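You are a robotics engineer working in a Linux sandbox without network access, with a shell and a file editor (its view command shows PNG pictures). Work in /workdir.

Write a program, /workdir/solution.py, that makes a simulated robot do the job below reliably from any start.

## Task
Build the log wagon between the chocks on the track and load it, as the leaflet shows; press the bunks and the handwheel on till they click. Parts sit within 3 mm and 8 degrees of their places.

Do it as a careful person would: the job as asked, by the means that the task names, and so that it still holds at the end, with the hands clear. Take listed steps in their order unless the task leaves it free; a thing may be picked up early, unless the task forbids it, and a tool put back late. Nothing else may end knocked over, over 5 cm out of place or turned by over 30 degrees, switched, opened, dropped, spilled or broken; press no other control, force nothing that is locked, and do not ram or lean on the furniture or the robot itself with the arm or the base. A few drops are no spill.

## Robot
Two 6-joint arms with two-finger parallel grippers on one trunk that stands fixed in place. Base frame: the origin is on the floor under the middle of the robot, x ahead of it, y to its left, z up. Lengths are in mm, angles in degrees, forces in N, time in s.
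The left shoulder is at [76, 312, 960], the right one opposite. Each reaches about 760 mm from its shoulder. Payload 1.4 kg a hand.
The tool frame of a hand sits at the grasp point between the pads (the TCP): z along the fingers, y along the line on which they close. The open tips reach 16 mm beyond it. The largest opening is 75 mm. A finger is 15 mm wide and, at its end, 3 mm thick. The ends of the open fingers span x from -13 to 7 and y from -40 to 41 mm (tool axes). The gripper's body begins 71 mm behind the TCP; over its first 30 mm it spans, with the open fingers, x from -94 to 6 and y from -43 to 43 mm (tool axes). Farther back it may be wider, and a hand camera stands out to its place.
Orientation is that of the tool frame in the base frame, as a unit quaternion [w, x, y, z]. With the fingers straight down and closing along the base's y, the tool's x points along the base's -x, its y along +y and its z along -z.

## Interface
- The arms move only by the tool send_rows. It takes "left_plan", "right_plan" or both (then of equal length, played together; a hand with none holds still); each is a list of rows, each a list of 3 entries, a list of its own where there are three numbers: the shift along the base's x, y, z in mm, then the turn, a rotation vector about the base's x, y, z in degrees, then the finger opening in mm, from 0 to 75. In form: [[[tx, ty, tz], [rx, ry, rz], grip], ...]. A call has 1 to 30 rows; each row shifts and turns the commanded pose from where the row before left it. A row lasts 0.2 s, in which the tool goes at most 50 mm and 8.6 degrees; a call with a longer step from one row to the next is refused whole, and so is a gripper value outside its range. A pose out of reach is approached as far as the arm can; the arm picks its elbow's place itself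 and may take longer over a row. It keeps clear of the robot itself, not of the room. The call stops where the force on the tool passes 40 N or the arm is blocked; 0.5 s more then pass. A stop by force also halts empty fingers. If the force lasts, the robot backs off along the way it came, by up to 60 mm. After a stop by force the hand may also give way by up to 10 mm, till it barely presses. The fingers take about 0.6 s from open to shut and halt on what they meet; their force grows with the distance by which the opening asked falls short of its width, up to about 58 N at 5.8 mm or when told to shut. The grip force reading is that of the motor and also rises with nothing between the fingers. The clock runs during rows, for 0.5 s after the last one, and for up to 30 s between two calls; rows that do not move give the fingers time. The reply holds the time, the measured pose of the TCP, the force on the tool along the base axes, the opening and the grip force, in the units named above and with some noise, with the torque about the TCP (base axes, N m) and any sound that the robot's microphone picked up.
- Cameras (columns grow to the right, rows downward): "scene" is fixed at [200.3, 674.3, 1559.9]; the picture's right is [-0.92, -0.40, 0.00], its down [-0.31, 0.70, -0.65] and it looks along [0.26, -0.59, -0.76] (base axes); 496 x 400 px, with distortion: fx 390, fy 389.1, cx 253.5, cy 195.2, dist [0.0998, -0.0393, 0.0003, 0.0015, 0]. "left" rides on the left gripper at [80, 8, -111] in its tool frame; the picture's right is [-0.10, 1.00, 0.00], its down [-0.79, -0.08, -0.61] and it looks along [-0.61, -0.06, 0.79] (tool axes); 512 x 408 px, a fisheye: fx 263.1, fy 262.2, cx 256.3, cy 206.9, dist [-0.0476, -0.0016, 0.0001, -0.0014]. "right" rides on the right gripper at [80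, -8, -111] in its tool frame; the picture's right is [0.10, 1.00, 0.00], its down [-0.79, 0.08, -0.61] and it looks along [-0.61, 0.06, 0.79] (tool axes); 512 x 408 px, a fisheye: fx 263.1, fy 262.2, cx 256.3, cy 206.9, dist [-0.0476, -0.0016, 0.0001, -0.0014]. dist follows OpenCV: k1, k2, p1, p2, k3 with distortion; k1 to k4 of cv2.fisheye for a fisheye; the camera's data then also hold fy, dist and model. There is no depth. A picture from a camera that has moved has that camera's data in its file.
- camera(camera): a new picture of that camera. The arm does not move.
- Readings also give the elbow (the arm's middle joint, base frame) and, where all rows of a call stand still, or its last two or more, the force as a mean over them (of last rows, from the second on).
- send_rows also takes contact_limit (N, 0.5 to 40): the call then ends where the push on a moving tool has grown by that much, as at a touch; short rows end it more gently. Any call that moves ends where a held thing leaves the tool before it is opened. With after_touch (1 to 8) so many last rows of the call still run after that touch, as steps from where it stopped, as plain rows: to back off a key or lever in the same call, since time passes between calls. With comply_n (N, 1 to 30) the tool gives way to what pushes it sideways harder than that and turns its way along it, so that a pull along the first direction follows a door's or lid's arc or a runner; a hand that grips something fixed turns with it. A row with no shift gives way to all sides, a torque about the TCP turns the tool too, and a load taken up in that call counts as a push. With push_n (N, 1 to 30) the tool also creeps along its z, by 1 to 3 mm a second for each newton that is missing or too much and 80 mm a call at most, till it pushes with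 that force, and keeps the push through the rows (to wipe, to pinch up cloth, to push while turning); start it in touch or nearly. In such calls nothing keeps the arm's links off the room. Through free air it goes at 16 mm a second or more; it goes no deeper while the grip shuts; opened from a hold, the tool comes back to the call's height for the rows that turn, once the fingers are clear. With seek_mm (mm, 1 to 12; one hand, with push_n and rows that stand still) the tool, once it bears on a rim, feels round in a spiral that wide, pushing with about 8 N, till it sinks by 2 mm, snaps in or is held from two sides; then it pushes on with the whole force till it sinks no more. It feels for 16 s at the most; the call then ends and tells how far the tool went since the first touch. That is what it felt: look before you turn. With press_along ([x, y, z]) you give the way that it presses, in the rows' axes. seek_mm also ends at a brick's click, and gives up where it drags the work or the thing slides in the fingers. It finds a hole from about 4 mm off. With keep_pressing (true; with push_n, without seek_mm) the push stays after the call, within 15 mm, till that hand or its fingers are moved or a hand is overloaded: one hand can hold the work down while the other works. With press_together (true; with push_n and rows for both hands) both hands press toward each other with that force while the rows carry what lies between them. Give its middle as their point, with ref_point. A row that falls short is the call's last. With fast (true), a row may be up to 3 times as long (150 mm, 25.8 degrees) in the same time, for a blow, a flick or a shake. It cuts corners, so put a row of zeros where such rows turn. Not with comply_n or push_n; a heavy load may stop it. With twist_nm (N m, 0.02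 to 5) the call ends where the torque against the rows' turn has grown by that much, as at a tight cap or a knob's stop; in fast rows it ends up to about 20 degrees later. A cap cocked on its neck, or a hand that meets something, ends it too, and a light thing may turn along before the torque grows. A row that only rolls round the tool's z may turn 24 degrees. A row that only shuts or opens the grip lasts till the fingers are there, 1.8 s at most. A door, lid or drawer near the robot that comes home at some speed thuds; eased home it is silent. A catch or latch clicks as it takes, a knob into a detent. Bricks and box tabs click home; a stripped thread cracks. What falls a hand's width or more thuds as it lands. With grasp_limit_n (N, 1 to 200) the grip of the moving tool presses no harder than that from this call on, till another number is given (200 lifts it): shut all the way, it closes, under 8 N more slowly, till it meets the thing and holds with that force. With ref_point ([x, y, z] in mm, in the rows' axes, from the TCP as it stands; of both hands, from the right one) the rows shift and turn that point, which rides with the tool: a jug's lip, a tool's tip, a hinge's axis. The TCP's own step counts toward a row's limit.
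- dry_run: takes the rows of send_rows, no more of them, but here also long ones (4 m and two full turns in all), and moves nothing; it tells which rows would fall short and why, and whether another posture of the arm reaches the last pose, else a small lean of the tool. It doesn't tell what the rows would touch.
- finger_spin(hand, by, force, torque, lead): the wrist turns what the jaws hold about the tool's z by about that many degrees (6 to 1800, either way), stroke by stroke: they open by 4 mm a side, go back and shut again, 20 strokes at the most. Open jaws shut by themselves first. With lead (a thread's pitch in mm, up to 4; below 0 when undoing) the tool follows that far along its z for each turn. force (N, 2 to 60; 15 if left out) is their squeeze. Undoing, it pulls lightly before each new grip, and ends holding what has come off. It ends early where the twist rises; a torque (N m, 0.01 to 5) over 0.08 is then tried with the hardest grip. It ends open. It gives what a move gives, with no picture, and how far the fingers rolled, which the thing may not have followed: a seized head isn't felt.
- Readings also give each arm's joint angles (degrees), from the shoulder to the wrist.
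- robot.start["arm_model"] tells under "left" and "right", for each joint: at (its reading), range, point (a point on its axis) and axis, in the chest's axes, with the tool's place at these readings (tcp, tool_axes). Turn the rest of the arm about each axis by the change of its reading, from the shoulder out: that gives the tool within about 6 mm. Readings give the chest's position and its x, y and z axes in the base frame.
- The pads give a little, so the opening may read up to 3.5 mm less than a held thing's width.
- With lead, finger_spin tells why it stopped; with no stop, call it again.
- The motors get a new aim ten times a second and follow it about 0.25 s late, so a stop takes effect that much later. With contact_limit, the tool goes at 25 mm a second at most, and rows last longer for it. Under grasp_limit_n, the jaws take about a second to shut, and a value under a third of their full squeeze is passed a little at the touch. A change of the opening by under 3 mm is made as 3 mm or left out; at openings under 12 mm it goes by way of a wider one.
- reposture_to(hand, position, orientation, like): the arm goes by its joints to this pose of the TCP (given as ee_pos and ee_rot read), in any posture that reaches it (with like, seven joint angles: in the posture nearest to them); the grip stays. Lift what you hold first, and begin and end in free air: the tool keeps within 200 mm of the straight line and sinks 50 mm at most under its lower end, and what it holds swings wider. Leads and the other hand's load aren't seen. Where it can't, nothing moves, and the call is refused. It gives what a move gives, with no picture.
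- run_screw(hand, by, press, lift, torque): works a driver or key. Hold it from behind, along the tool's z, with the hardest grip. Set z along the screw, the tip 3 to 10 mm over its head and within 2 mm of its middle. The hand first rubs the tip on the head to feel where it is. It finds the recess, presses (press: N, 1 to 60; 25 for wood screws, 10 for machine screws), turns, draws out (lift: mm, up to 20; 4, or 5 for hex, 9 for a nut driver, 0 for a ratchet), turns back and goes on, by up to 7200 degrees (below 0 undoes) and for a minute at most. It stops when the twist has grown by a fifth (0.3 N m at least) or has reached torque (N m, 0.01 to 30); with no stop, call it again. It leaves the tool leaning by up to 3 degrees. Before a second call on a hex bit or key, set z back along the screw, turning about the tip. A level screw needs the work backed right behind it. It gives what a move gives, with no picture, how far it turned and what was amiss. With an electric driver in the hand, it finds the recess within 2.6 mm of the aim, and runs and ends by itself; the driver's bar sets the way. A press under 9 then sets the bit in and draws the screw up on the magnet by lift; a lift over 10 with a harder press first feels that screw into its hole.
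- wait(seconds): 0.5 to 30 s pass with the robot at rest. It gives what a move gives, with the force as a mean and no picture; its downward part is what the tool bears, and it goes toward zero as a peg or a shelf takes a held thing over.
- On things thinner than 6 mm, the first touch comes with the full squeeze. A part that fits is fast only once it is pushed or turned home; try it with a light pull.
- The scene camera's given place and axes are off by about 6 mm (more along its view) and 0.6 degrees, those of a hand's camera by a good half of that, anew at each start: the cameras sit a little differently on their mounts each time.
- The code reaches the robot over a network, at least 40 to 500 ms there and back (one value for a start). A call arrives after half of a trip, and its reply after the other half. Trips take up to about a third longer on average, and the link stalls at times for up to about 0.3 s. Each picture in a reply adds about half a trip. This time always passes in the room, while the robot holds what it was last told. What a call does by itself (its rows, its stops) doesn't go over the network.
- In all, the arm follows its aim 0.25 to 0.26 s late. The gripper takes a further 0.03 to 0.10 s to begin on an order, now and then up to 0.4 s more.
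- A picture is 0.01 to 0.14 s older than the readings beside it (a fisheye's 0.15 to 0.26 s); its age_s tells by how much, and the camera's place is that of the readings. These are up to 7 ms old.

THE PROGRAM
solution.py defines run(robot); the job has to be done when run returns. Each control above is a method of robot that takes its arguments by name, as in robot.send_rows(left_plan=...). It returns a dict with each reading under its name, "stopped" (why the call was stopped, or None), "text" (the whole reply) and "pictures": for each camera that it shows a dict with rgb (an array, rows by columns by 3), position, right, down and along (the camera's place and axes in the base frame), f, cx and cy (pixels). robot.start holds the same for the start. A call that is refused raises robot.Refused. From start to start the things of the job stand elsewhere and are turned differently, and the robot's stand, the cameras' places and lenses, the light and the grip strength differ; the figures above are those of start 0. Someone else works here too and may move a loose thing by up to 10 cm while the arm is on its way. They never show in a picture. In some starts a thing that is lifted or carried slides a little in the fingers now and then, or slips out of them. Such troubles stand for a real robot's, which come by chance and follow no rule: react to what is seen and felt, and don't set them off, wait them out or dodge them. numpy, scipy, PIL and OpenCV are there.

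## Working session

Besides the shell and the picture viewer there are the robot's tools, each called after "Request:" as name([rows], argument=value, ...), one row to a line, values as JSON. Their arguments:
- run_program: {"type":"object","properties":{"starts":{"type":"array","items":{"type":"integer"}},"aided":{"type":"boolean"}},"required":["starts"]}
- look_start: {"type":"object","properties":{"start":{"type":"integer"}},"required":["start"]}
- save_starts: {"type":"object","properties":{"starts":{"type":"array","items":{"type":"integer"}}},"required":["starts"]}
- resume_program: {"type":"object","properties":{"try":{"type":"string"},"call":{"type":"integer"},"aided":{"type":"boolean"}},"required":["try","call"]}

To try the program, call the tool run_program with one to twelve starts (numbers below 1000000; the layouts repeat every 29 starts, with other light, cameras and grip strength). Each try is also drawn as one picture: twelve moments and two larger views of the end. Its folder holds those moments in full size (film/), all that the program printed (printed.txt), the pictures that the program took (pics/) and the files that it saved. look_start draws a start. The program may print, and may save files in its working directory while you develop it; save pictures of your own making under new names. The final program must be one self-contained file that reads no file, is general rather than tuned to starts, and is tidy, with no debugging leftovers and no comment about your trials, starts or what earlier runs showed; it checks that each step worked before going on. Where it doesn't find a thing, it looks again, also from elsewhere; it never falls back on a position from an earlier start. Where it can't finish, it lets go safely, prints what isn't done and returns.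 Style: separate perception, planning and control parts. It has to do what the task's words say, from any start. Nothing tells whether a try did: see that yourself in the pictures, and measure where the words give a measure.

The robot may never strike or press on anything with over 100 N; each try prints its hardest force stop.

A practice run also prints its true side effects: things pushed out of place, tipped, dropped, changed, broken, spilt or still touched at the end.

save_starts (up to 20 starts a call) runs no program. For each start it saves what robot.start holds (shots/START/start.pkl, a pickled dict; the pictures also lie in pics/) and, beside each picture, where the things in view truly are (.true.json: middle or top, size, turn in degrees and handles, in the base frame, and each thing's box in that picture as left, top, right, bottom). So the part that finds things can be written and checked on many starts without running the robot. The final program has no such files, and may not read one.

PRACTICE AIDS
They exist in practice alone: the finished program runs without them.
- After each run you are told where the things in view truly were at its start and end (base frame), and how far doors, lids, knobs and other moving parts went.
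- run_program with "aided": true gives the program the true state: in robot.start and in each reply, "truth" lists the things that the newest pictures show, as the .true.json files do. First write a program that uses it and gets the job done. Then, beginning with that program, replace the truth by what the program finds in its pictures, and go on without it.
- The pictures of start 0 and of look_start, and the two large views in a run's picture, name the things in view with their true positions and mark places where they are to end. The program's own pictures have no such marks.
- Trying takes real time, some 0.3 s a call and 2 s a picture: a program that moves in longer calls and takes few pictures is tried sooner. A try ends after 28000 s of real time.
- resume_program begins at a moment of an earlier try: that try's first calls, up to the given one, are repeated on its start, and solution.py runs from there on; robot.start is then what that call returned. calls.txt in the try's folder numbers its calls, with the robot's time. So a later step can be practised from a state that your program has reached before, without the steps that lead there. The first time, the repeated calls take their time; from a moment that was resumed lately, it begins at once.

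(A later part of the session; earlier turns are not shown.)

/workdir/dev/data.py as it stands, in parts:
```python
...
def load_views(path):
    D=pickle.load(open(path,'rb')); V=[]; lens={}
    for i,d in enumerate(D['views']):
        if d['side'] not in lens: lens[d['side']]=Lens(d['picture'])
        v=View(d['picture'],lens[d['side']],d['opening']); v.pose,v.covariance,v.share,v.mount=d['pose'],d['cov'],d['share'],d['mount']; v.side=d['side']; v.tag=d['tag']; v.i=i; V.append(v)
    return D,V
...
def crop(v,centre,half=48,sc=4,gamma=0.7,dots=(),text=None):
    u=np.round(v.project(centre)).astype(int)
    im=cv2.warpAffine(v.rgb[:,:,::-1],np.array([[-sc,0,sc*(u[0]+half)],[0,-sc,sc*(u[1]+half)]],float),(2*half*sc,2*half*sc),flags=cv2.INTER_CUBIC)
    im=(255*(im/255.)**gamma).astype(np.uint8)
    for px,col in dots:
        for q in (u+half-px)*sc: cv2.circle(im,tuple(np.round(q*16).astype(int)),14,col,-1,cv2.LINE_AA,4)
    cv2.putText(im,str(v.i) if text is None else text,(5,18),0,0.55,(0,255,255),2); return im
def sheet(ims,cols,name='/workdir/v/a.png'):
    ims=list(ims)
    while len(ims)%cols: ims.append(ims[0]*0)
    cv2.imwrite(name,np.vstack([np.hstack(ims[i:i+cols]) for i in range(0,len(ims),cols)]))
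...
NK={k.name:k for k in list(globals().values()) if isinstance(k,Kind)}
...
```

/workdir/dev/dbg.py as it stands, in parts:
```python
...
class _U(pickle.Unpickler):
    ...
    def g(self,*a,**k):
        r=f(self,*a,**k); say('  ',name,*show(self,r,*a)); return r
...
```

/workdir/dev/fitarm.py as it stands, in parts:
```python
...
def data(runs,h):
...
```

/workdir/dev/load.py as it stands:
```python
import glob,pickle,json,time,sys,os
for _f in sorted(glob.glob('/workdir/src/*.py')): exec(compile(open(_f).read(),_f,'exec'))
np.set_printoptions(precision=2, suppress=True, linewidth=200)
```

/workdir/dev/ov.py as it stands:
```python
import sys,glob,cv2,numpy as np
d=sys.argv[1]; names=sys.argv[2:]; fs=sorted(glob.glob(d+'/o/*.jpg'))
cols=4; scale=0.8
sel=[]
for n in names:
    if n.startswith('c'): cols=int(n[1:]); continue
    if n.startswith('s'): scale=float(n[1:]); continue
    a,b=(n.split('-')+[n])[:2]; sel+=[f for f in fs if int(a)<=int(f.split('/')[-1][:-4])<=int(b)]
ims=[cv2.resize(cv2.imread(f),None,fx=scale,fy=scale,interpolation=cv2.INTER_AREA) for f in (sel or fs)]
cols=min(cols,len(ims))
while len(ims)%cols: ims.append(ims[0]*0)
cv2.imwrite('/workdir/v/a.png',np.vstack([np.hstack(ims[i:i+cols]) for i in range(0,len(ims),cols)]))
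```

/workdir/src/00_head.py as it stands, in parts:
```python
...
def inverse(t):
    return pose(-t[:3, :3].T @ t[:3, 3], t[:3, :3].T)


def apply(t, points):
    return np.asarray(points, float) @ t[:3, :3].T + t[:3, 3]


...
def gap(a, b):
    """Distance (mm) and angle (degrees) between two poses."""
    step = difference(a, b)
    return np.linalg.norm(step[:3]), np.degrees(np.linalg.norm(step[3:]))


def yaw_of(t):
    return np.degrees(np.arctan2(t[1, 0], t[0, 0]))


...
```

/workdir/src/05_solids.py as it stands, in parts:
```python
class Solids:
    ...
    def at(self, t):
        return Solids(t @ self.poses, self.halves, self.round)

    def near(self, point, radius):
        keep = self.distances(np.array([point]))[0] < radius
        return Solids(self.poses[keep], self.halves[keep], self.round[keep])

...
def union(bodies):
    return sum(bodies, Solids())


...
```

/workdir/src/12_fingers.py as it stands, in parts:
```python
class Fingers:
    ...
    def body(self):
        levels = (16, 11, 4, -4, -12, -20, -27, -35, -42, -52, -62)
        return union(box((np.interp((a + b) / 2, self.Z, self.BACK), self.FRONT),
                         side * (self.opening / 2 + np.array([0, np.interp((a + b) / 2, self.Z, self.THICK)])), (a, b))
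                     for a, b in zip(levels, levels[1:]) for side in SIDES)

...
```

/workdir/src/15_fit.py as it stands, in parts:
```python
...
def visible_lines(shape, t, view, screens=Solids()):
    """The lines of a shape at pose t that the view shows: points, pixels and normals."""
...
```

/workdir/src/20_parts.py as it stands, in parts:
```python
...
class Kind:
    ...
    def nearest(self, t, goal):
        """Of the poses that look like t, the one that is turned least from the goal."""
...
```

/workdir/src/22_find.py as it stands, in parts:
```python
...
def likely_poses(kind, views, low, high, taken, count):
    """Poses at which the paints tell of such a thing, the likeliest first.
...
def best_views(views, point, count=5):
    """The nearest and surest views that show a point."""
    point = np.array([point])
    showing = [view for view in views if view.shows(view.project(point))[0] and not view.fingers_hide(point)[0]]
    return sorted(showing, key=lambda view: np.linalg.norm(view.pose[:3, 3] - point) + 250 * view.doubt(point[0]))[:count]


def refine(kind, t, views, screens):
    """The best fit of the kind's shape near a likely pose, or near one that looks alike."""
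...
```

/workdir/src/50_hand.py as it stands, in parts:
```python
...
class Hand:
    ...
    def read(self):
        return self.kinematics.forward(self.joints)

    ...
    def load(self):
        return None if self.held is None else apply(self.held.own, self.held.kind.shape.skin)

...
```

Request:
resume_program(try="031_start4", call=371)

```text
start 4: the program ran to its end; ended at 1567 s after 703 calls; force stops 0; side effects: none; picture: runs/032_start4/film.png
truly, at the start (base frame, mm): wheelset middle [292.0, -56.0, 764.0], turned 33.0 degrees; wheelset middle [310.0, -160.0, 768.0], turned -88.0 degrees; wagon frame middle [401.0, 402.0, 785.0], turned -5.0 degrees; knuckle coupler middle [426.0, 312.0, 756.0], turned -95.0 degrees; knuckle coupler middle [490.0, 286.0, 756.0], turned -42.0 degrees; stake middle [272.0, 325.0, 783.0], turned -95.0 degrees; stake middle [309.0, 321.0, 783.0], turned -95.0 degrees; stake middle [346.0, 318.0, 783.0], turned -95.0 degrees; stake middle [383.0, 315.0, 783.0], turned -95.0 degrees; log middle [506.0, -169.0, 765.0], turned -88.0 degrees; log middle [450.0, -170.0, 765.0], turned -88.0 degrees; log middle [394.0, -172.0, 765.0], turned -88.0 degrees; log bunk middle [272.0, -230.0, 757.0], turned 98.0 degrees; log bunk middle [313.0, -292.0, 755.0], turned 78.0 degrees; brake handwheel middle [627.0, 332.0, 748.0], turned -155.0 degrees; chocked track middle [435.0, 100.0, 758.0], turned -90.0 degrees
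truly, at the end (base frame, mm): wheelset middle [435.0, 152.0, 784.0], turned -90.0 degrees; wheelset middle [435.0, 48.0, 784.0], turned -90.0 degrees; wagon frame middle [436.0, 101.0, 810.0], turned -90.0 degrees; knuckle coupler middle [436.0, -25.0, 803.0], turned -90.0 degrees; knuckle coupler middle [435.0, 226.0, 803.0], turned 90.0 degrees; stake middle [400.0, 153.0, 850.0], turned -135.0 degrees; stake middle [400.0, 48.0, 850.0], turned -83.0 degrees; stake middle [471.0, 152.0, 850.0], turned -133.0 degrees; stake middle [471.0, 49.0, 850.0], turned -161.0 degrees; log middle [435.0, 99.0, 870.0], turned -90.0 degrees; log middle [419.0, 101.0, 845.0], turned -90.0 degrees; log middle [451.0, 99.0, 845.0], turned -90.0 degrees; log bunk middle [435.0, 153.0, 823.0], turned 90.0 degrees; log bunk middle [436.0, 49.0, 823.0], turned 90.0 degrees; brake handwheel middle [410.0, 2.0, 845.0], turned -78.0 degrees; chocked track middle [435.0, 100.0, 758.0], turned -90.0 degrees
```

```bash
cd /workdir; grep -v "look \|own moved" runs/032_start4/log.txt | cut -c1-230
```

```text
[371 0s] left wheelset (array([-0.72,  0.58, -0.61]), np.float64(2.161216354856775))
[371 0s] right wheelset (array([-0.2 ,  0.49,  0.41]), np.float64(1.054630149003114))
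[371 0s] frame (array([-0.28,  0.58,  0.17]), np.float64(0.2883585064031541))
[371 0s] left coupler (array([ 0.74,  0.22, -1.46]), np.float64(2.116525696551211))
[371 0s] right coupler (array([-3.94,  0.39,  4.29]), np.float64(1.7758214760372597))
[371 3s] PLAN left bunk [ 257.92 -232.35  757.03] right cost 1.5 take [-0.17 -0.05 -0.98] 34 put [-0.15  0.09 -0.98] 30 stage [262.19 107.   742.  ] 3.0s
[384 4s]    take opening 17.2
[394 5s] == checkpoint 5s call 394
[394 5s] PLAN left bunk [263.   105.45 749.  ] left cost 0.1 take [ 0.  0. -1.] 34 put [-0. -0. -1.] 26 stage None 0.1s
[407 6s]    take opening 17.2
[433 10s]    align [0.32 0.3  9.11] 0.7
[442 11s]    lower 4 [-0.31 -0.27  6.5 ] 0.7 [-3.4  0.6  9.3]
[443 11s]    >> send_rows {'push_n': 25, 'press_along': [0, 0, -1], 'seek_mm': 3} stopped in row 3 (left hand): it sank and bears again, or is held from two sides; the commanded pose is now the measured one left joints allow a tur
[443 11s]    press left (25,) True [0.2 1.  4.4]
[447 12s]    run RESULT left bunk [-0.16 -0.03  0.24] 0.6
[447 12s] == checkpoint 5 call 447
[447 12s] PLAN right bunk [ 299.19 -294.64  755.14] right cost 0.7 take [ 0.15  0.23 -0.96] 34 put [ 0.18 -0.   -0.98] 26 stage None 0.0s
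[461 13s]    take opening 17.2
[480 16s]    align [ 0.58 -0.22  9.16] 0.7
[486 17s]    lower 4 [-2.31  2.47 10.24] 1.6 [-5.1 -5.4 -1.9]
[525 21s]    align [0.2  0.3  8.38] 0.6
[529 22s]    lower 4 [-0.93  1.92 11.52] 0.3 [-2.4 -2.1 -1.7]
[530 22s]    >> send_rows {'push_n': 25, 'press_along': [0, 0, -1], 'seek_mm': 3} stopped in row 3 (right hand): it sank and bears again, or is held from two sides; the commanded pose is now the measured one right joints allow a t
[530 22s]    press right (25,) True [2.6 4.  7.7]
[534 23s]    run RESULT right bunk [ 0.09 -0.18  0.4 ] 0.5
[534 23s] == checkpoint 6 call 534
[534 24s] PLAN handwheel [614.01 329.46 748.46] left cost 0.8 take [ 0.43 -0.06 -0.9 ] 42 put [-0.09 -0.49 -0.87] 38 stage [321.81 -22.45 742.  ] 0.3s
[547 25s]    take opening 24.4
[562 27s] == checkpoint 7s call 562
[562 27s] PLAN handwheel [322.29 -20.44 748.34] right cost 0.0 take [ 0.1  -0.13 -0.99] 42 put [ 0.13  0.11 -0.98] 34 stage None 0.1s
[574 29s]    take opening 23.5
[610 34s]    align [-0.27  0.55  9.76] 0.3
[618 35s]    lower 5 [0.4  0.33 5.26] 0.6 [-0.3 -0.5  1.7]
[630 37s]    press left (25,) False [ 2.5  5.4 25.4]
[631 37s]    >> send_rows {'push_n': 25, 'press_along': [0, 0, -1], 'seek_mm': 3} stopped in row 3 (right hand): it sank and bears again, or is held from two sides; the commanded pose is now the measured one right joints allow a t
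[631 37s]    press right (25,) True [0.  1.4 8.1]
[637 39s]    run RESULT handwheel [0.7  0.04 2.15] 1.4
[637 39s] == checkpoint 7 call 637
[637 39s] PLAN far stake of the right bunk [368.93 311.95 783.74] left cost 0.0 take [ 0.14  0.12 -0.98] 24 put [-0.06 -0.17 -0.98] 16 stage None 0.1s
[650 40s]    take opening 6.7
[663 43s]    align [-0.12  0.09  9.41] 0.5
[671 44s]    lower 5 [ 0.07 -0.13  4.94] 0.7 [ 6.  -4.3  0.6]
[681 45s]    lower 0 [-0.05 -0.05 -0.82] 0.9 [ 4.  -2.5  0.6]
[685 46s]    run RESULT far stake of the right bunk [ 0.03 -0.03 -0.93] 0.6
[685 46s] == checkpoint 8 call 685
[685 46s] PLAN far stake of the left bunk [332.03 315.3  783.98] left cost 0.0 take [ 0.15 -0.09 -0.98] 24 put [ 0.11  0.13 -0.99] 16 stage None 0.1s
[699 47s]    take opening 6.8
[716 50s]    align [-0.37 -0.2  10.02] 0.5
[725 51s]    lower 5 [ 0.26 -0.27  3.4 ] 1.0 [ 3.  -1.1 -0.4]
[734 52s]    lower 0 [ 0.1  -0.28 -1.74] 0.7 [ 2.1 -1.2  3.3]
[738 53s]    run RESULT far stake of the left bunk [-0.21 -0.05 -1.2 ] 0.6
[738 53s] == checkpoint 9 call 738
[738 53s] PLAN near stake of the right bunk [295.22 318.64 784.01] left cost 0.0 take [ 0.06 -0.17 -0.98] 24 put [ 0.   -0.19 -0.98] 16 stage None 0.1s
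[752 54s]    take opening 6.6
[769 57s]    align [ 0.42  0.61 10.64] 0.6
[777 59s]    lower 5 [-0.1  -0.13  3.31] 0.7 [ 1.9 -2.2  0.3]
[784 60s]    lower 0 [0.19 0.01 0.75] 1.0 [-2.6  2.2  0.6]
[788 61s]    run RESULT near stake of the right bunk [-0.21  0.01 -0.48] 0.7
[788 61s] == checkpoint 10 call 788
[788 61s] PLAN near stake of the left bunk [258.1  322.53 782.18] left cost 0.0 take [ 0.05 -0.13 -0.99] 24 put [-0.   -0.18 -0.98] 16 stage None 0.1s
[801 62s]    take opening 6.5
[837 66s]    align [-0.27 -0.46 10.48] 0.8
[853 68s]    lower 5 [-0.25 -0.57  4.51] 1.0 [0.4 0.8 1. ]
[865 69s]    lower 0 [ 0.21 -0.05  0.5 ] 0.7 [-0.1 -0.2  1.3]
[874 70s]    run RESULT near stake of the left bunk [ 0.42  0.02 -0.8 ] 0.3
[874 70s] == checkpoint 11 call 874
[874 70s] PLAN far log [ 380.71 -174.87  764.77] right cost 0.4 take [-0.01  0.34 -0.94] 46 put [ 0.16  0.34 -0.92] 38 stage None 0.1s
[887 71s]    take opening 28.7
[928 78s]    align [ 0.03  0.47 11.46] 0.6
[938 79s]    lower 6 [0.45 0.04 4.32] 0.6 [0.9 1.5 0.4]
[945 81s]    lower 0 [ 0.99 -0.24  0.13] 0.6 [-1.6 -1.3  0.4]
[949 82s]    run RESULT far log [1.09 0.23 0.01] 0.7
[949 82s] == checkpoint 12 call 949
[949 88s] PLAN near log [ 436.89 -173.2   764.61] right cost 5.9 take [-0.    0.17 -0.98] 46 put [ 0.63  0.18 -0.75] 38 stage None 6.6s
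[963 89s]    take opening 28.7
[976 92s]    align [ 0.71  0.47 11.13] 1.0
[984 93s]    lower 6 [-0.17 -0.43  6.32] 1.1 [0.3 0.1 1.3]
[994 95s]    lower 0 [-0.29  0.15  0.05] 0.6 [1.2 1.7 1. ]
[998 96s]    run RESULT near log [-0.34 -1.01  0.16] 0.7
[998 96s] == checkpoint 13 call 998
[998 96s] PLAN top log [ 493.18 -171.61  764.5 ] right cost 0.5 take [-0.02  0.5  -0.86] 46 put [ 0.    0.5  -0.87] 38 stage None 0.1s
[1012 97s]    take opening 28.7
[1039 101s]    align [-0.32  0.09 11.29] 0.3
[1047 102s]    lower 6 [ 1.8  -0.96  2.88] 0.3 [ 2.3  2.2 -2.1]
[1050 103s]    lower 0 [-0.67  1.02  6.41] 0.7 [-3.6 -3.5 -2.3]
[1059 104s]    align [-0.18 -0.22 11.12] 0.7
[1065 106s]    lower 6 [ 0.56 -0.82  5.04] 0.7 [-0.7 -1.  -1.6]
[1070 107s]    lower 0 [-0.57  0.97  4.92] 0.4 [-1.3 -1.9  0.5]
[1074 108s]    run RESULT top log [ 0.79 -0.15  0.27] 1.6
[1074 108s] == checkpoint 14 call 1074
```

View /workdir/runs/032_start4/film.png

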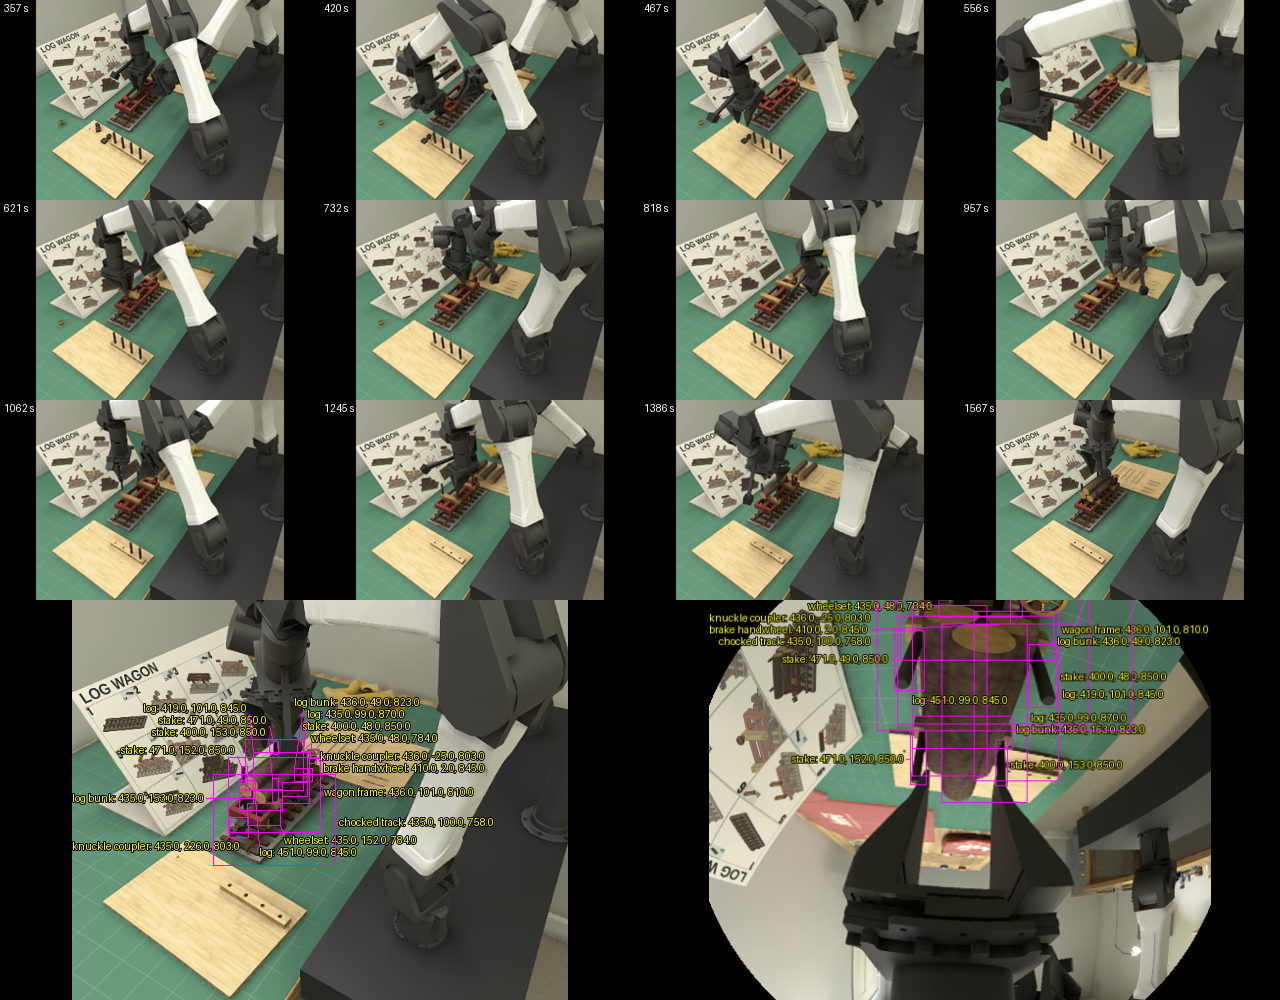

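```bash
cd /workdir; awk '{n=substr($1,2)+0} (n>=461&&n<=530)||(n>=1012&&n<=1074)' runs/032_start4/log.txt | grep -v "frame" | cut -c1-170; rm -f v/a.png; python dev/ov.py runs/032_start4 461-490 1039-1050 s0.62 c5
```

```text
[461 13s]   look 461 right share 0.96 innov [ 0.05 -0.36 -0.21 -0.01 -0.01  0.08] doubt 0.22
[461 13s]       bunk 0.84/88 own moved [-0.45  0.27  0.58  0.31 -0.34 -0.05] at [ 299.15 -292.63  770.85]
[461 13s]    take opening 17.2
[465 15s]   look 464 right share 0.94 innov [-2.87  0.29 -0.54 -0.05 -0.01  0.11] doubt 0.25
[465 15s]   look 465 left share 0.85 innov [ 0.3  -1.59  0.64  0.38 -0.48 -0.17] doubt 0.59
[465 15s]       bunk 0.82/88 0.75/98 own moved [ 0.28 -0.18 -0.35  0.33  0.06  0.04] at [420.51  44.84 837.96]
[468 16s]   look 467 right share 0.91 innov [ 1.92 -1.23  1.    0.09 -0.14 -0.28] doubt 0.23
[468 16s]   look 468 left share 0.85 innov [-0.24 -0.11 -0.29  0.04  0.01 -0.02] doubt 0.48
[468 16s]       bunk 0.82/88 0.51/91 own moved [ 0.29  0.06 -0.45 -0.26  0.26 -0.05] at [424.75  45.07 836.49]
[480 16s]    align [ 0.58 -0.22  9.16] 0.7
[486 17s]   look 485 right share 0.91 innov [0.17 0.12 0.25 0.04 0.07 0.04] doubt 0.23
[486 17s]   look 486 left share 0.85 innov [-0.21 -0.08  0.17 -0.    0.01 -0.08] doubt 0.46
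[486 17s]       bunk 0.84/88 0.75/95 own moved [-0.33 -0.1   0.47  0.22 -0.27  0.13] at [425.57  48.23 825.67]
[486 17s]    lower 4 [-2.31  2.47 10.24] 1.6 [-5.1 -5.4 -1.9]
[490 18s]   look 489 right share 0.91 innov [-0.   -0.48  0.11 -0.06 -0.08  0.01] doubt 0.23
[490 18s]   look 490 left share 0.85 innov [ 0.05 -0.07  0.15 -0.01  0.   -0.01] doubt 0.45
[490 18s]       bunk 0.83/88 0.76/94 own moved [ 0.04  0.07 -0.02 -0.14  0.   -0.06] at [423.82  46.34 833.43]
[499 19s]   look 498 right share 0.91 innov [-0.71 -0.25 -1.29 -0.14  0.23  0.05] doubt 0.23
[499 19s]   look 499 left share 0.83 innov [-0.1  -0.08  0.04  0.01  0.03 -0.04] doubt 0.45
[499 19s]       bunk 0.75/88 0.72/100 own moved [-0.82  0.09  1.32  0.07 -0.61 -0.09] at [425.7   47.42 832.17]
[508 20s]   look 507 right share 0.91 innov [ 0.18 -0.55  0.96  0.08 -0.18 -0.08] doubt 0.24
[508 20s]   look 508 left share 0.85 innov [-0.04 -0.05 -0.11 -0.01  0.01 -0.03] doubt 0.45
[508 20s]       bunk 0.82/88 0.74/93 own moved [ 0.71 -0.16 -1.24  0.15  0.55  0.18] at [427.7   49.69 841.04]
[523 21s]   look 522 right share 0.91 innov [-0.06  0.77 -0.63 -0.01  0.12 -0.  ] doubt 0.22
[523 21s]   look 523 left share 0.84 innov [-0.16  0.01 -0.01  0.01 -0.    0.  ] doubt 0.45
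[523 21s]       bunk 0.84/88 0.78/106 own moved [ 0.06 -0.04  0.    0.24  0.13 -0.13] at [423.82  45.57 825.6 ]
[525 21s]    align [0.2  0.3  8.38] 0.6
[529 22s]   look 528 right share 0.91 innov [ 0.57  0.19  1.05  0.03 -0.15 -0.03] doubt 0.22
[529 22s]   look 529 left share 0.84 innov [ 0.01 -0.05 -0.04 -0.02 -0.01 -0.01] doubt 0.45
[529 22s]       bunk 0.83/90 0.75/95 own moved [ 0.07 -0.05 -0.25 -0.07 -0.04  0.13] at [425.    46.83 826.95]
[529 22s]    lower 4 [-0.93  1.92 11.52] 0.3 [-2.4 -2.1 -1.7]
[530 22s]    >> send_rows {'push_n': 25, 'press_along': [0, 0, -1], 'seek_mm': 3} stopped in row 3 (right hand): it sank and bears again, or is held from two sides; the c
[530 22s]    press right (25,) True [2.6 4.  7.7]
[1012 97s]   look 1012 right share 0.94 innov [-0.74  0.03 -0.6  -0.12  0.05  0.07] doubt 0.25
[1012 97s]       log 0.68/93 own moved [-0.31  0.38  0.61 -0.04 -0.14 -0.07] at [ 487.57 -170.35  789.25]
[1012 97s]    take opening 28.7
[1016 99s]   look 1015 right share 0.97 innov [-1.73  1.51 -0.05 -0.05 -0.02  0.33] doubt 0.36
[1016 99s]   look 1016 left share 0.94 innov [ 0.47 -1.67  1.01  0.11 -0.23 -0.28] doubt 0.57
[1016 99s]       log 0.66/92 0.76/89 own moved [ 0.02 -0.08 -0.04  0.1  -0.03  0.17] at [423.24 101.66 901.82]
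[1019 100s]   look 1018 right share 0.96 innov [ 1.02 -0.37 -0.12 -0.11  0.02 -0.14] doubt 0.30
[1019 100s]   look 1019 left share 0.93 innov [ 0.01  0.1  -0.26  0.04  0.1   0.07] doubt 0.47
[1019 100s]       log 0.63/92 0.58/84 own moved [ 0.05 -0.04 -0.24  0.03 -0.    0.06] at [421.21  97.32 886.55]
[1030 101s]   look 1029 right share 0.96 innov [ 0.72 -0.56  0.17  0.12  0.02 -0.1 ] doubt 0.29
[1030 101s]   look 1030 left share 0.93 innov [ 0.16  0.17  0.19  0.06 -0.07  0.05] doubt 0.44
[1030 101s]       log 0.61/92 0.56/84 own moved [ 0.11  0.01 -0.15  0.07  0.12  0.12] at [422.01  95.88 887.34]
[1039 101s]    align [-0.32  0.09 11.29] 0.3
[1047 102s]   look 1046 right share 0.97 innov [ 0.29 -0.59 -0.2  -0.05  0.12 -0.05] doubt 0.28
[1047 102s]   look 1047 left share 0.92 innov [-0.32 -0.12  0.23 -0.01  0.03 -0.07] doubt 0.44
[1047 102s]       log 0.59/92 0.52/83 own moved [-0.11 -0.09 -0.24  0.1   0.01  0.17] at [421.5   96.   872.98]
[1047 102s]    lower 6 [ 1.8  -0.96  2.88] 0.3 [ 2.3  2.2 -2.1]
[1050 103s]   look 1049 right share 0.96 innov [ 0.16 -0.15  0.27  0.01 -0.03  0.06] doubt 0.28
[1050 103s]   look 1050 left share 0.93 innov [-0.04 -0.03  0.11  0.01 -0.01 -0.01] doubt 0.43
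[1050 103s]       log 0.63/94 0.56/84 own moved [ 0.05  0.11  0.44 -0.03 -0.05 -0.05] at [423.46  98.29 876.34]
[1050 103s]    lower 0 [-0.67  1.02  6.41] 0.7 [-3.6 -3.5 -2.3]
[1054 104s]   look 1053 right share 0.97 innov [ 0.3  -0.13  0.23 -0.05 -0.12 -0.03] doubt 0.29
[1054 104s]   look 1054 left share 0.94 innov [ 0.02 -0.06  0.1  -0.01 -0.01 -0.02] doubt 0.43
[1054 104s]       log 0.64/92 0.56/84 own moved [ 0.03 -0.03 -0.01 -0.01  0.04 -0.02] at [422.49  95.96 888.59]
[1059 104s]    align [-0.18 -0.22 11.12] 0.7
[1065 105s]   look 1064 right share 0.96 innov [-0.13  0.2   0.04  0.09  0.05  0.02] doubt 0.28
[1065 106s]   look 1065 left share 0.93 innov [-0.07  0.15  0.01  0.01  0.02  0.02] doubt 0.43
[1065 106s]       log 0.65/91 0.57/83 own moved [ 0.06 -0.05 -0.31  0.06  0.09  0.1 ] at [421.6   96.93 875.08]
[1065 106s]    lower 6 [ 0.56 -0.82  5.04] 0.7 [-0.7 -1.  -1.6]
[1070 107s]   look 1069 right share 0.97 innov [-0.01  0.05 -0.2   0.06 -0.04  0.  ] doubt 0.28
[1070 107s]   look 1070 left share 0.92 innov [ 0.07  0.02 -0.04 -0.01  0.02  0.02] doubt 0.44
[1070 107s]       log 0.56/95 0.53/84 own moved [-0.33 -0.05  0.72 -0.03 -1.06 -0.06] at [423.35  98.08 875.12]
[1070 107s]    lower 0 [-0.57  0.97  4.92] 0.4 [-1.3 -1.9  0.5]
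[1074 108s]   look 1073 right share 0.97 innov [-0.22 -0.05  0.07 -0.05  0.04  0.03] doubt 0.33
[1074 108s]   look 1074 left share 0.93 innov [ 0.05  0.03  0.06 -0.    0.01  0.01] doubt 0.44
[1074 108s]       log 0.53/106 0.54/95 own moved [ 1.36 -1.12 -4.65  0.    1.22  0.02] at [422.33  96.8  870.35]
[1074 108s]    run RESULT top log [ 0.79 -0.15  0.27] 1.6
[1074 108s] == checkpoint 14 call 1074
```

View /workdir/v/a.png

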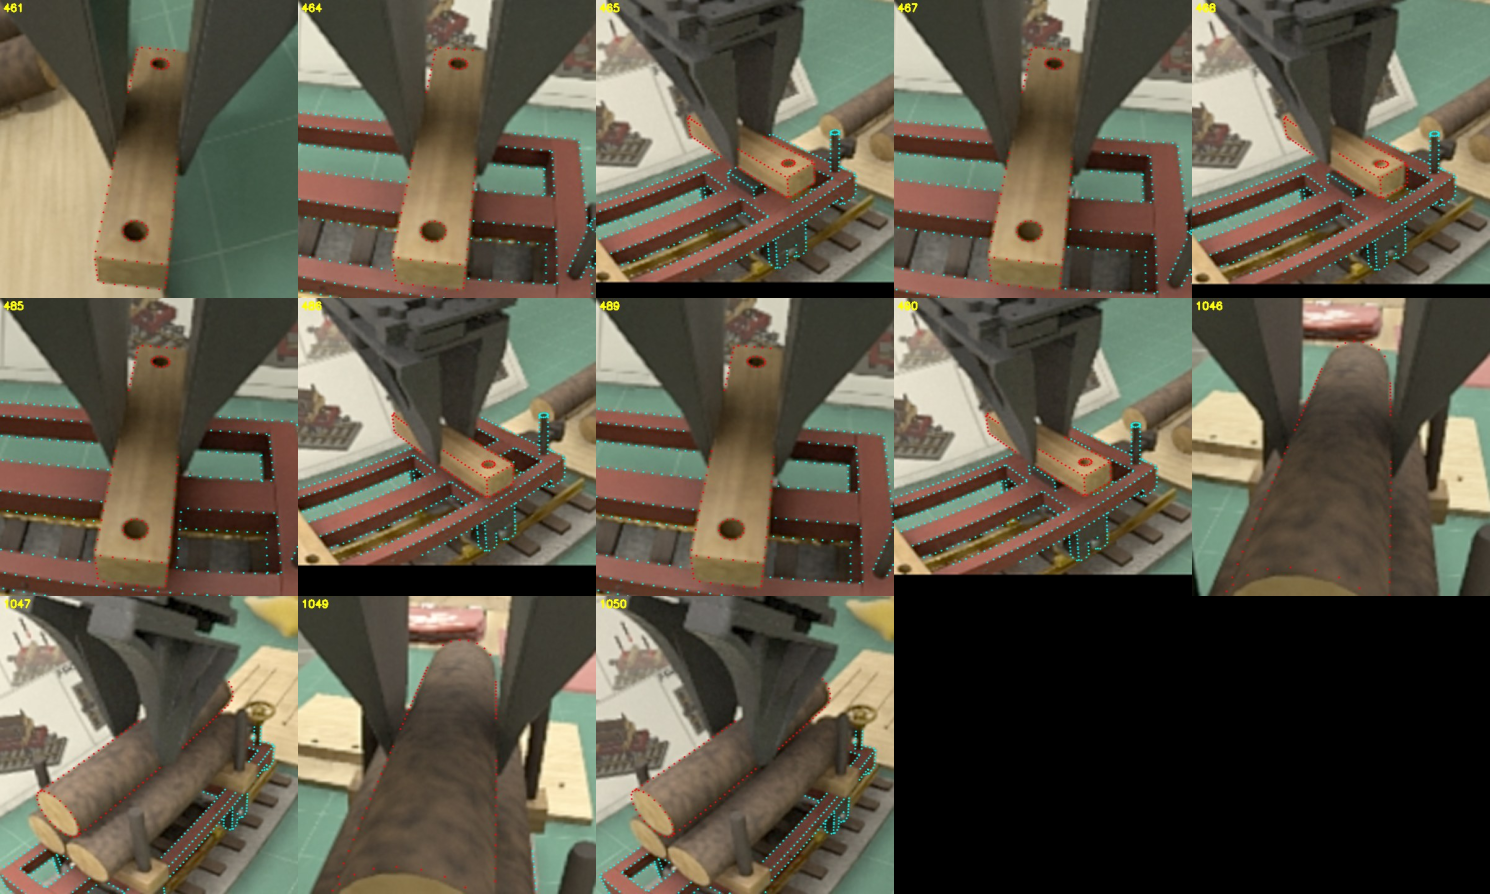

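```bash
cd /workdir; cat dev/evalfind.py dev/ef.sh; ls runs | tail -40 | tr '\n' ' '; ls runs/010_start3; python - <<'P'
import pickle,json,glob
import numpy as np
for s in range(29):
    T={}
    for c in('scene','left','right'):
        for t in json.load(open('/workdir/shots/%d/pics/000_%s.true.json'%(s,c)))['things']: T[t['name'],tuple(t['centre'])]=t
    tr=[t for t in T.values() if 'track' in t['name']][0]; xt,yt=tr['centre'][:2]
    f=lambda n:' '.join('(%d,%d,%d t%d)'%(t['centre'][0]-xt,t['centre'][1]-yt,t['centre'][2],t['tilt']) for t in T.values() if t['name']==n)
    print(s,(int(xt),int(yt),int(tr['yaw'])),'W',f('wheelset'),'B',f('log bunk'),'C',f('knuckle coupler'),'H',f('brake handwheel'))
P
```

```text
import os; os.environ['OPENBLAS_NUM_THREADS']='1'
exec(open('/workdir/dev/data.py').read())
cv2.setNumThreads(1)
def err(kind,a,b):
    if kind in(WHEELSET,LOG,STAKE,HANDWHEEL):
        ax={WHEELSET:1,LOG:0}.get(kind,2); c=a[:3,ax]@b[:3,ax]
        return np.linalg.norm(a[:3,3]-b[:3,3]),np.degrees(np.arccos(np.clip(abs(c) if ax<2 else c,-1,1)))
    return min((gap(a@s,b) for s in kind.symmetries),key=lambda g:g[1])
def run(path,verbose):
    D,V=load_views(path+'/views.pkl'); G=pickle.load(open(path+'/gt.pkl','rb')); others=Solids(); out=[]
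    def go(kind,views,low,high,n):
        nonlocal others
        t=time.time(); F=find(kind,views,low,high,n,others); dt=time.time()-t
        gts=[g for g in G if g[0]==kind.name]; s=''
        for g in gts:
            e=[err(kind,f.pose,g[1]) for f in F]
            if not e: s+=' MISSING'; continue
            j=int(np.argmin([a[0] for a in e])); bad=e[j][0]>2 or e[j][1]>6
            s+=' %s[%.1f %.0f s%.2f/%.2f p%.2f]'%('BAD' if bad else '',*e[j],F[j].support,g[2],F[j].paint)
        fp=[f for _,f in find.rated if min(np.linalg.norm(apply(f.pose,kind.centre)-apply(g[1],kind.centre)) for g in gts)>15]
        s+=' fp '+' '.join('s%.2f p%.2f'%(f.support,f.paint) for f in sorted(fp,key=lambda f:-f.support-.5*f.paint)[:1])
        if verbose or 'BAD' in s or 'MISS' in s: print(path[-7:],'%-11s %.1fs'%(kind.name,dt),s,flush=True)
        for f in F: others=others+kind.shape.body.at(f.pose)
        return F
    tr=go(TRACK,V[:6],(350,-100,742),(680,250,742),1)[0]; xt,yt=tr.pose[:2,3]
    F=find(LEAFLET,V[:6],(xt+190,yt-200,742),(xt+290,yt+80,742),1,Solids()); print(path[-7:],'leaflet',[(f.pose[:3,3]-[xt,yt,0],round(f.support,2)) for f in F]); others=others+LEAFLET.shape.body.at(F[0].pose)
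    L=[v for v in V if v.side=='left']; R=[v for v in V if v.side=='right']
    go(FRAME_BOARD,L,(xt-130,yt+190,742),(xt+20,yt+350,742),1); go(LOG_BOARD,R,(xt-110,yt-350,742),(xt+50,yt-200,742),1)
    go(FRAME,L,(xt-160,yt+180,742),(xt+60,yt+430,752),1); go(LOG,R,(xt-150,yt-400,742),(xt+200,yt-150,752),3)
    go(STAKE,L,(xt-240,yt+140,742),(xt+60,yt+330,755),4)
    go(COUPLER,L,(xt-240,yt+130,742),(xt+290,yt+430,752),2); go(HANDWHEEL,L,(xt-240,yt+130,742),(xt+290,yt+430,752),1)
    go(BUNK,R,(xt-240,yt-490,742),(xt+60,yt-90,754),2); go(WHEELSET,R,(xt-240,yt-490,742),(xt+60,yt-90,754),2)
for p in sys.argv[2:]: run(p,int(sys.argv[1]))
cd /workdir; v=$1; shift; n=$#; h=$(( (n+1)/2 ))
python dev/evalfind.py $v "${@:1:h}" > /tmp/a.txt 2>&1 & python dev/evalfind.py $v "${@:h+1}" > /tmp/b.txt 2>&1; wait; cat /tmp/a.txt /tmp/b.txt
006_start4 007_start4 008_start4 009_start4 009_start7 010_start0 010_start1 010_start10 010_start11 010_start2 010_start3 010_start4 010_start5 010_start6 010_start7 010_start8 010_start9 011_start4 012_start4 013_start4 014_start4 015_start4 016_start13 016_start4 017_start13 018_start13 019_start13 020_start13 021_start13 022_start4 023_start4 024_start4 025_start4 026_start4 027_start4 028_start4 029_start4 030_start4 031_start4 032_start4 calls.txt
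film
film.png
gt.pkl
log.txt
pics
printed.txt
solution.py
views.pklTraceback (most recent call last):
  File "<stdin>", line 7, in <module>
IndexError: list index out of range
```

```bash
cd /workdir; time dev/ef.sh 0 runs/010_start* | grep -v leaflet
```

```text
bash: dev/ef.sh: Permission denied

real	0m0.003s
user	0m0.003s
sys	0m0.000s
```

```bash
cd /workdir; time bash dev/ef.sh 0 runs/010_start* | grep -v leaflet
```

```text
_start0 log         0.9s  BAD[10.9 11 s0.56/0.59 p0.38] [0.3 0 s0.53/0.52 p0.43] [0.6 0 s0.59/0.59 p0.49] fp s0.23 p0.37
_start0 stake       1.8s  BAD[2.4 0 s0.85/0.72 p0.63] [1.6 0 s0.83/0.71 p0.44] [1.8 0 s0.84/0.68 p0.46] [0.4 0 s0.76/0.65 p0.55] fp s0.32 p0.50
_start0 coupler     2.3s  [0.4 2 s0.72/0.66 p0.46] BAD[3.0 9 s0.52/0.68 p0.35] fp s0.35 p0.13
_start1 stake       1.6s  BAD[7.8 6 s0.77/0.70 p0.66] BAD[1.9 9 s0.53/0.73 p0.47] BAD[2.6 0 s0.86/0.70 p0.49] [0.3 0 s0.77/0.66 p0.57] fp s0.30 p0.47
_start1 bunk        2.0s  BAD[3.9 14 s0.58/0.61 p0.59] [0.2 0 s0.83/0.82 p0.69] fp s0.30 p0.53
start10 stake       1.7s  BAD[2.7 0 s0.82/0.74 p0.49] [1.4 1 s0.83/0.75 p0.53] [1.9 1 s0.85/0.73 p0.46] [0.4 0 s0.78/0.72 p0.54] fp s0.36 p0.47
start11 stake       1.8s  BAD[2.4 0 s0.83/0.70 p0.37] [1.6 1 s0.77/0.64 p0.48] BAD[2.2 0 s0.80/0.62 p0.46] BAD[2.0 1 s0.76/0.63 p0.50] fp s0.29 p0.40
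start11 coupler     2.2s  [0.4 1 s0.65/0.66 p0.47] BAD[322.8 112 s0.65/0.63 p0.47] fp s0.30 p0.27
start11 bunk        1.9s  BAD[13.9 179 s0.74/0.84 p0.65] [1.0 3 s0.74/0.75 p0.67] fp s0.39 p0.54
_start2 stake       1.7s  BAD[41.3 5 s0.78/0.65 p0.39] BAD[6.5 6 s0.78/0.64 p0.39] BAD[33.3 7 s0.78/0.59 p0.39] BAD[70.4 6 s0.78/0.62 p0.39] fp s0.33 p0.41
_start2 handwheel   0.8s  BAD[2.7 4 s0.51/0.59 p0.60] fp 
_start3 coupler     2.0s  [0.1 1 s0.74/0.71 p0.51] BAD[219.8 96 s0.74/0.65 p0.51] fp s0.65 p0.28
_start4 stake       1.9s  BAD[2.1 1 s0.77/0.74 p0.67] BAD[2.7 1 s0.78/0.72 p0.69] BAD[2.2 0 s0.84/0.69 p0.53] [0.3 0 s0.76/0.69 p0.55] fp s0.30 p0.46
_start5 stake       1.7s  BAD[3.1 0 s0.83/0.67 p0.51] BAD[2.3 1 s0.82/0.65 p0.47] BAD[2.2 0 s0.79/0.63 p0.46] BAD[37.7 1 s0.79/0.57 p0.46] fp s0.33 p0.37
_start5 wheelset    3.8s  BAD[91.8 71 s0.57/0.48 p0.80] [0.6 1 s0.57/0.55 p0.80] fp s0.26 p0.59
_start6 stake       2.0s  MISSING MISSING MISSING MISSING fp s0.31 p0.42
_start6 handwheel   0.9s  BAD[1.1 6 s0.56/0.42 p0.67] fp 
_start6 wheelset    3.5s  BAD[85.9 67 s0.59/0.48 p0.90] [0.4 1 s0.59/0.51 p0.90] fp s0.26 p0.63
_start7 log         0.9s  [0.6 1 s0.61/0.60 p0.50] BAD[7.7 1 s0.54/0.62 p0.47] [0.5 0 s0.71/0.69 p0.53] fp s0.29 p0.32
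_start7 stake       1.9s  [1.6 0 s0.84/0.72 p0.50] [1.8 0 s0.84/0.75 p0.46] BAD[37.2 0 s0.84/0.73 p0.46] BAD[74.6 1 s0.84/0.72 p0.46] fp s0.32 p0.39
_start7 handwheel   0.9s  BAD[21.6 177 s0.63/0.62 p0.36] fp 
_start8 stake       1.9s  BAD[2.6 1 s0.82/0.66 p0.47] BAD[10.2 0 s0.80/0.74 p0.46] BAD[2.4 0 s0.87/0.72 p0.53] [1.8 0 s0.81/0.69 p0.48] fp s0.32 p0.44
_start8 wheelset    4.1s  BAD[2.0 2 s0.42/0.41 p1.01] [1.2 3 s0.47/0.39 p0.98] fp s0.23 p0.42
_start9 stake       1.7s  BAD[3.7 2 s0.76/0.72 p0.69] BAD[2.3 0 s0.86/0.75 p0.54] BAD[2.1 0 s0.86/0.74 p0.43] [1.3 0 s0.79/0.71 p0.53] fp s0.28 p0.48
_start9 handwheel   0.9s  BAD[21.1 177 s0.60/0.62 p0.49] fp 
real	1m34.602s
user	3m1.117s
sys	0m4.073s
```

```bash
cd /workdir; cat > /tmp/t2.py <<'E'
exec(open('/workdir/dev/data.py').read())
for s in (0,2,4,6,7):
    D,V=load_views('runs/010_start%d/views.pkl'%s); G=pickle.load(open('runs/010_start%d/gt.pkl'%s,'rb'))
    T=[g for g in G if g[0]=='track'][0][1]; B=[g for g in G if g[0]=='frame board'][0][1]
    print(s,T[:3,3],'board',B[:3,3]-T[:3,3],round(yaw_of(B)),[np.round(apply(inverse(B),g[1][:3,3]),1).tolist() for g in G if g[0]=='stake'],[np.round(g[1][:3,3]-T[:3,3]).tolist() for g in G if g[0]=='stake'][::3])
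    print('   ',[(g[0],np.round(g[1][:3,3]-T[:3,3]).tolist()) for g in G if g[0] in('coupler','handwheel','wheelset','bunk')])
E
python /tmp/t2.py; python - <<'P'
import json,glob,collections,numpy as np
R=collections.defaultdict(list)
for s in range(29):
    T={}
    for f in glob.glob('/workdir/shots/%d/pics/*.true.json'%s):
        for t in json.load(open(f))['things']: T[t['name'],tuple(t['centre'])]=t
    tr=[t for t in T.values() if 'track' in t['name']]
    if not tr: print(s,'no track'); continue
    xt,yt=tr[0]['centre'][:2]
    for t in T.values(): R[t['name']].append([t['centre'][0]-xt,t['centre'][1]-yt,t['centre'][2],t['tilt']])
for k,v in R.items(): v=np.array(v); print(k,len(v),v.min(0),v.max(0))
P
```

```text
0 [582.78 101.55 742.43] board [-70.04 263.53  -1.14] -85 [[48.3, -122.0, 12.4], [48.2, -85.0, 12.3], [48.3, -48.0, 12.0], [48.5, -10.7, 12.2]] [[-187.0, 204.0, 11.0], [-76.0, 214.0, 11.0]]
    [('wheelset', [-180.0, -198.0, 21.0]), ('wheelset', [-117.0, -275.0, 25.0]), ('coupler', [-34.0, 219.0, 7.0]), ('coupler', [115.0, 269.0, -1.0]), ('bunk', [-116.0, -329.0, 8.0]), ('bunk', [-153.0, -372.0, 7.0]), ('handwheel', [166.0, 251.0, -0.0])]
2 [446.78 145.32 742.43] board [-63.54 267.43  -0.64] -92 [[49.0, -121.9, 10.5], [48.4, -84.8, 13.0], [48.2, -47.8, 12.6], [48.1, -10.6, 12.5]] [[-187.0, 223.0, 10.0], [-76.0, 220.0, 12.0]]
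    [('wheelset', [-166.0, -140.0, 21.0]), ('wheelset', [-136.0, -253.0, 25.0]), ('coupler', [-33.0, 219.0, 7.0]), ('coupler', [54.0, 198.0, 7.0]), ('bunk', [-137.0, -307.0, 9.0]), ('bunk', [-158.0, -366.0, 8.0]), ('handwheel', [251.0, 220.0, -0.0])]
4 [421.35  96.11 742.52] board [-37.09 261.88  -0.73] -95 [[48.5, -122.1, 12.0], [48.6, -85.1, 12.3], [48.5, -48.1, 12.3], [48.5, -10.9, 11.9]] [[-163.0, 225.0, 12.0], [-52.0, 215.0, 11.0]]
    [('wheelset', [-143.0, -156.0, 21.0]), ('wheelset', [-126.0, -261.0, 25.0]), ('coupler', [-9.0, 212.0, 8.0]), ('coupler', [54.0, 185.0, 8.0]), ('bunk', [-164.0, -330.0, 8.0]), ('bunk', [-122.0, -390.0, 6.0]), ('handwheel', [192.0, 232.0, -1.0])]
6 [540.26 156.27 742.07] board [-40.17 265.23  -0.59] -90 [[48.3, -121.7, 12.8], [48.2, -84.7, 12.8], [48.3, -47.3, 12.2], [48.2, -10.3, 12.3]] [[-162.0, 217.0, 12.0], [-51.0, 217.0, 12.0]]
    [('wheelset', [-122.0, -175.0, 22.0]), ('wheelset', [-122.0, -261.0, 26.0]), ('coupler', [-8.0, 218.0, 7.0]), ('coupler', [38.0, 218.0, 7.0]), ('bunk', [-177.0, -319.0, 8.0]), ('bunk', [-124.0, -382.0, 8.0]), ('handwheel', [116.0, 274.0, -0.0])]
7 [592.7  150.95 742.45] board [-39.55 265.26  -0.87] -90 [[48.5, -122.0, 11.9], [48.4, -85.1, 12.3], [48.4, -48.1, 12.2], [48.4, -10.7, 11.8]] [[-162.0, 217.0, 11.0], [-50.0, 217.0, 11.0]]
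    [('wheelset', [-130.0, -207.0, 26.0]), ('wheelset', [-119.0, -268.0, 26.0]), ('coupler', [-11.0, 191.0, 7.0]), ('coupler', [213.0, 215.0, -1.0]), ('bunk', [-135.0, -323.0, 8.0]), ('bunk', [-137.0, -371.0, 7.0]), ('handwheel', [46.0, 225.0, 7.0])]
0 no track
1 no track
2 no track
3 no track
5 no track
6 no track
7 no track
9 no track
10 no track
11 no track
12 no track
13 no track
14 no track
15 no track
16 no track
18 no track
19 no track
21 no track
22 no track
23 no track
24 no track
25 no track
27 no track
wheelset 12 [-188. -296.  764.    0.] [-122. -156.  768.   25.]
wagon frame 6 [-71. 296. 785.   0.] [-34. 319. 785.   0.]
knuckle coupler 12 [-129.  183.  748.    0.] [252. 250. 756.  18.]
stake 24 [-188.  202.  783.    0.] [-52. 233. 783.   0.]
log 18 [ -44. -307.  765.    0.] [  81. -269.  765.    0.]
log bunk 12 [-210. -401.  751.    0.] [-106. -308.  757.   90.]
brake handwheel 6 [ 93. 198. 748.   0.] [251. 264. 756.   0.]
chocked track 6 [  0.   0. 758.   0.] [  0.   0. 758.   0.]
```

```bash
cd /workdir; cat > /tmp/t3.py <<'E'
exec(open('/workdir/dev/data.py').read())
def case(s,name,low,high,n,side):
    D,V=load_views('runs/010_start%d/views.pkl'%s); G=pickle.load(open('runs/010_start%d/gt.pkl'%s,'rb')); kind=NK[name]
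    T=[g for g in G if g[0]=='track'][0][1]; o=np.r_[T[:2,3],0]
    others=union(NK[g[0]].shape.body.at(g[1]) for g in G if g[0]!=name); V=[v for v in V if v.side==side]
    C=likely_poses(kind,V,o+low,o+high,others,2*n+2); ims=[]
    for g in G:
        if g[0]!=name: continue
        c=apply(g[1],kind.centre); d=[np.linalg.norm(apply(t,kind.centre)-c) for t in C]; j=int(np.argmin(d)); near=best_views(V,c)
        f=refine(kind,C[j],near,others.near(c,220)); f2=refine(kind,g[1],near,others.near(c,220))
        print(s,name,'cand',j,'d %.1f'%d[j],'ang %.0f'%gap(kind.nearest(C[j],g[1]),g[1])[1],'fit %.2f'%f.support,np.round(gap(kind.nearest(f.pose,g[1]),g[1]),1),'from gt %.2f'%f2.support,np.round(gap(kind.nearest(f2.pose,g[1]),g[1]),1))
        if gap(kind.nearest(f.pose,g[1]),g[1])[0]>2:
            for v in (near+near)[:4]: ims.append(crop(v,c,half=60,sc=3,dots=[(visible_lines(kind.shape,f.pose,v,others)[1],(0,0,255))],text='%d %s'%(s,name)))
    return ims
A=np.array
ims=case(5,'wheelset',A((-240,-490,742)),A((60,-90,754)),2,'right')+case(6,'wheelset',A((-240,-490,742)),A((60,-90,754)),2,'right')
ims+=case(0,'log',A((-150,-400,742)),A((200,-150,752)),3,'right')+case(7,'log',A((-150,-400,742)),A((200,-150,752)),3,'right')+case(1,'bunk',A((-240,-490,742)),A((60,-90,754)),2,'right')
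ims+=case(9,'handwheel',A((-240,130,742)),A((290,430,752)),1,'left')
sheet(ims,4)
E
rm -f v/a.png; python /tmp/t3.py
```

```text
5 wheelset cand 0 d 91.1 ang 74 fit 0.56 [91.9 71.3] from gt 0.55 [0.2 0.7]
5 wheelset cand 0 d 5.0 ang 4 fit 0.56 [0.6 0.8] from gt 0.57 [0.5 0.6]
6 wheelset cand 0 d 85.2 ang 67 fit 0.58 [85.9 66.9] from gt 0.61 [0.6 0.5]
6 wheelset cand 0 d 3.5 ang 0 fit 0.58 [0.4 1.2] from gt 0.59 [0.4 1.2]
0 log cand 2 d 5.2 ang 6 fit 0.56 [10.9 11.2] from gt 0.62 [0.2 0.1]
0 log cand 1 d 5.7 ang 1 fit 0.53 [0.2 0.3] from gt 0.53 [0.2 0.3]
0 log cand 0 d 3.6 ang 1 fit 0.59 [0.6 0.4] from gt 0.59 [0.6 0.4]
7 log cand 0 d 2.9 ang 3 fit 0.61 [0.6 0.7] from gt 0.61 [0.6 0.7]
7 log cand 2 d 8.3 ang 3 fit 0.54 [7.8 0.6] from gt 0.63 [0.6 0.3]
7 log cand 1 d 2.4 ang 2 fit 0.69 [0.4 0. ] from gt 0.69 [0.4 0. ]
1 bunk cand 1 d 4.1 ang 31 fit 0.58 [ 4.1 13.6] from gt 0.65 [ 11.9 165.5]
1 bunk cand 0 d 3.9 ang 1 fit 0.83 [0.1 0.2] from gt 0.83 [0.1 0.2]
9 handwheel cand 1 d 2.7 ang 3 fit 0.60 [ 20.9 176.2] from gt 0.61 [ 20.9 175.4]
```

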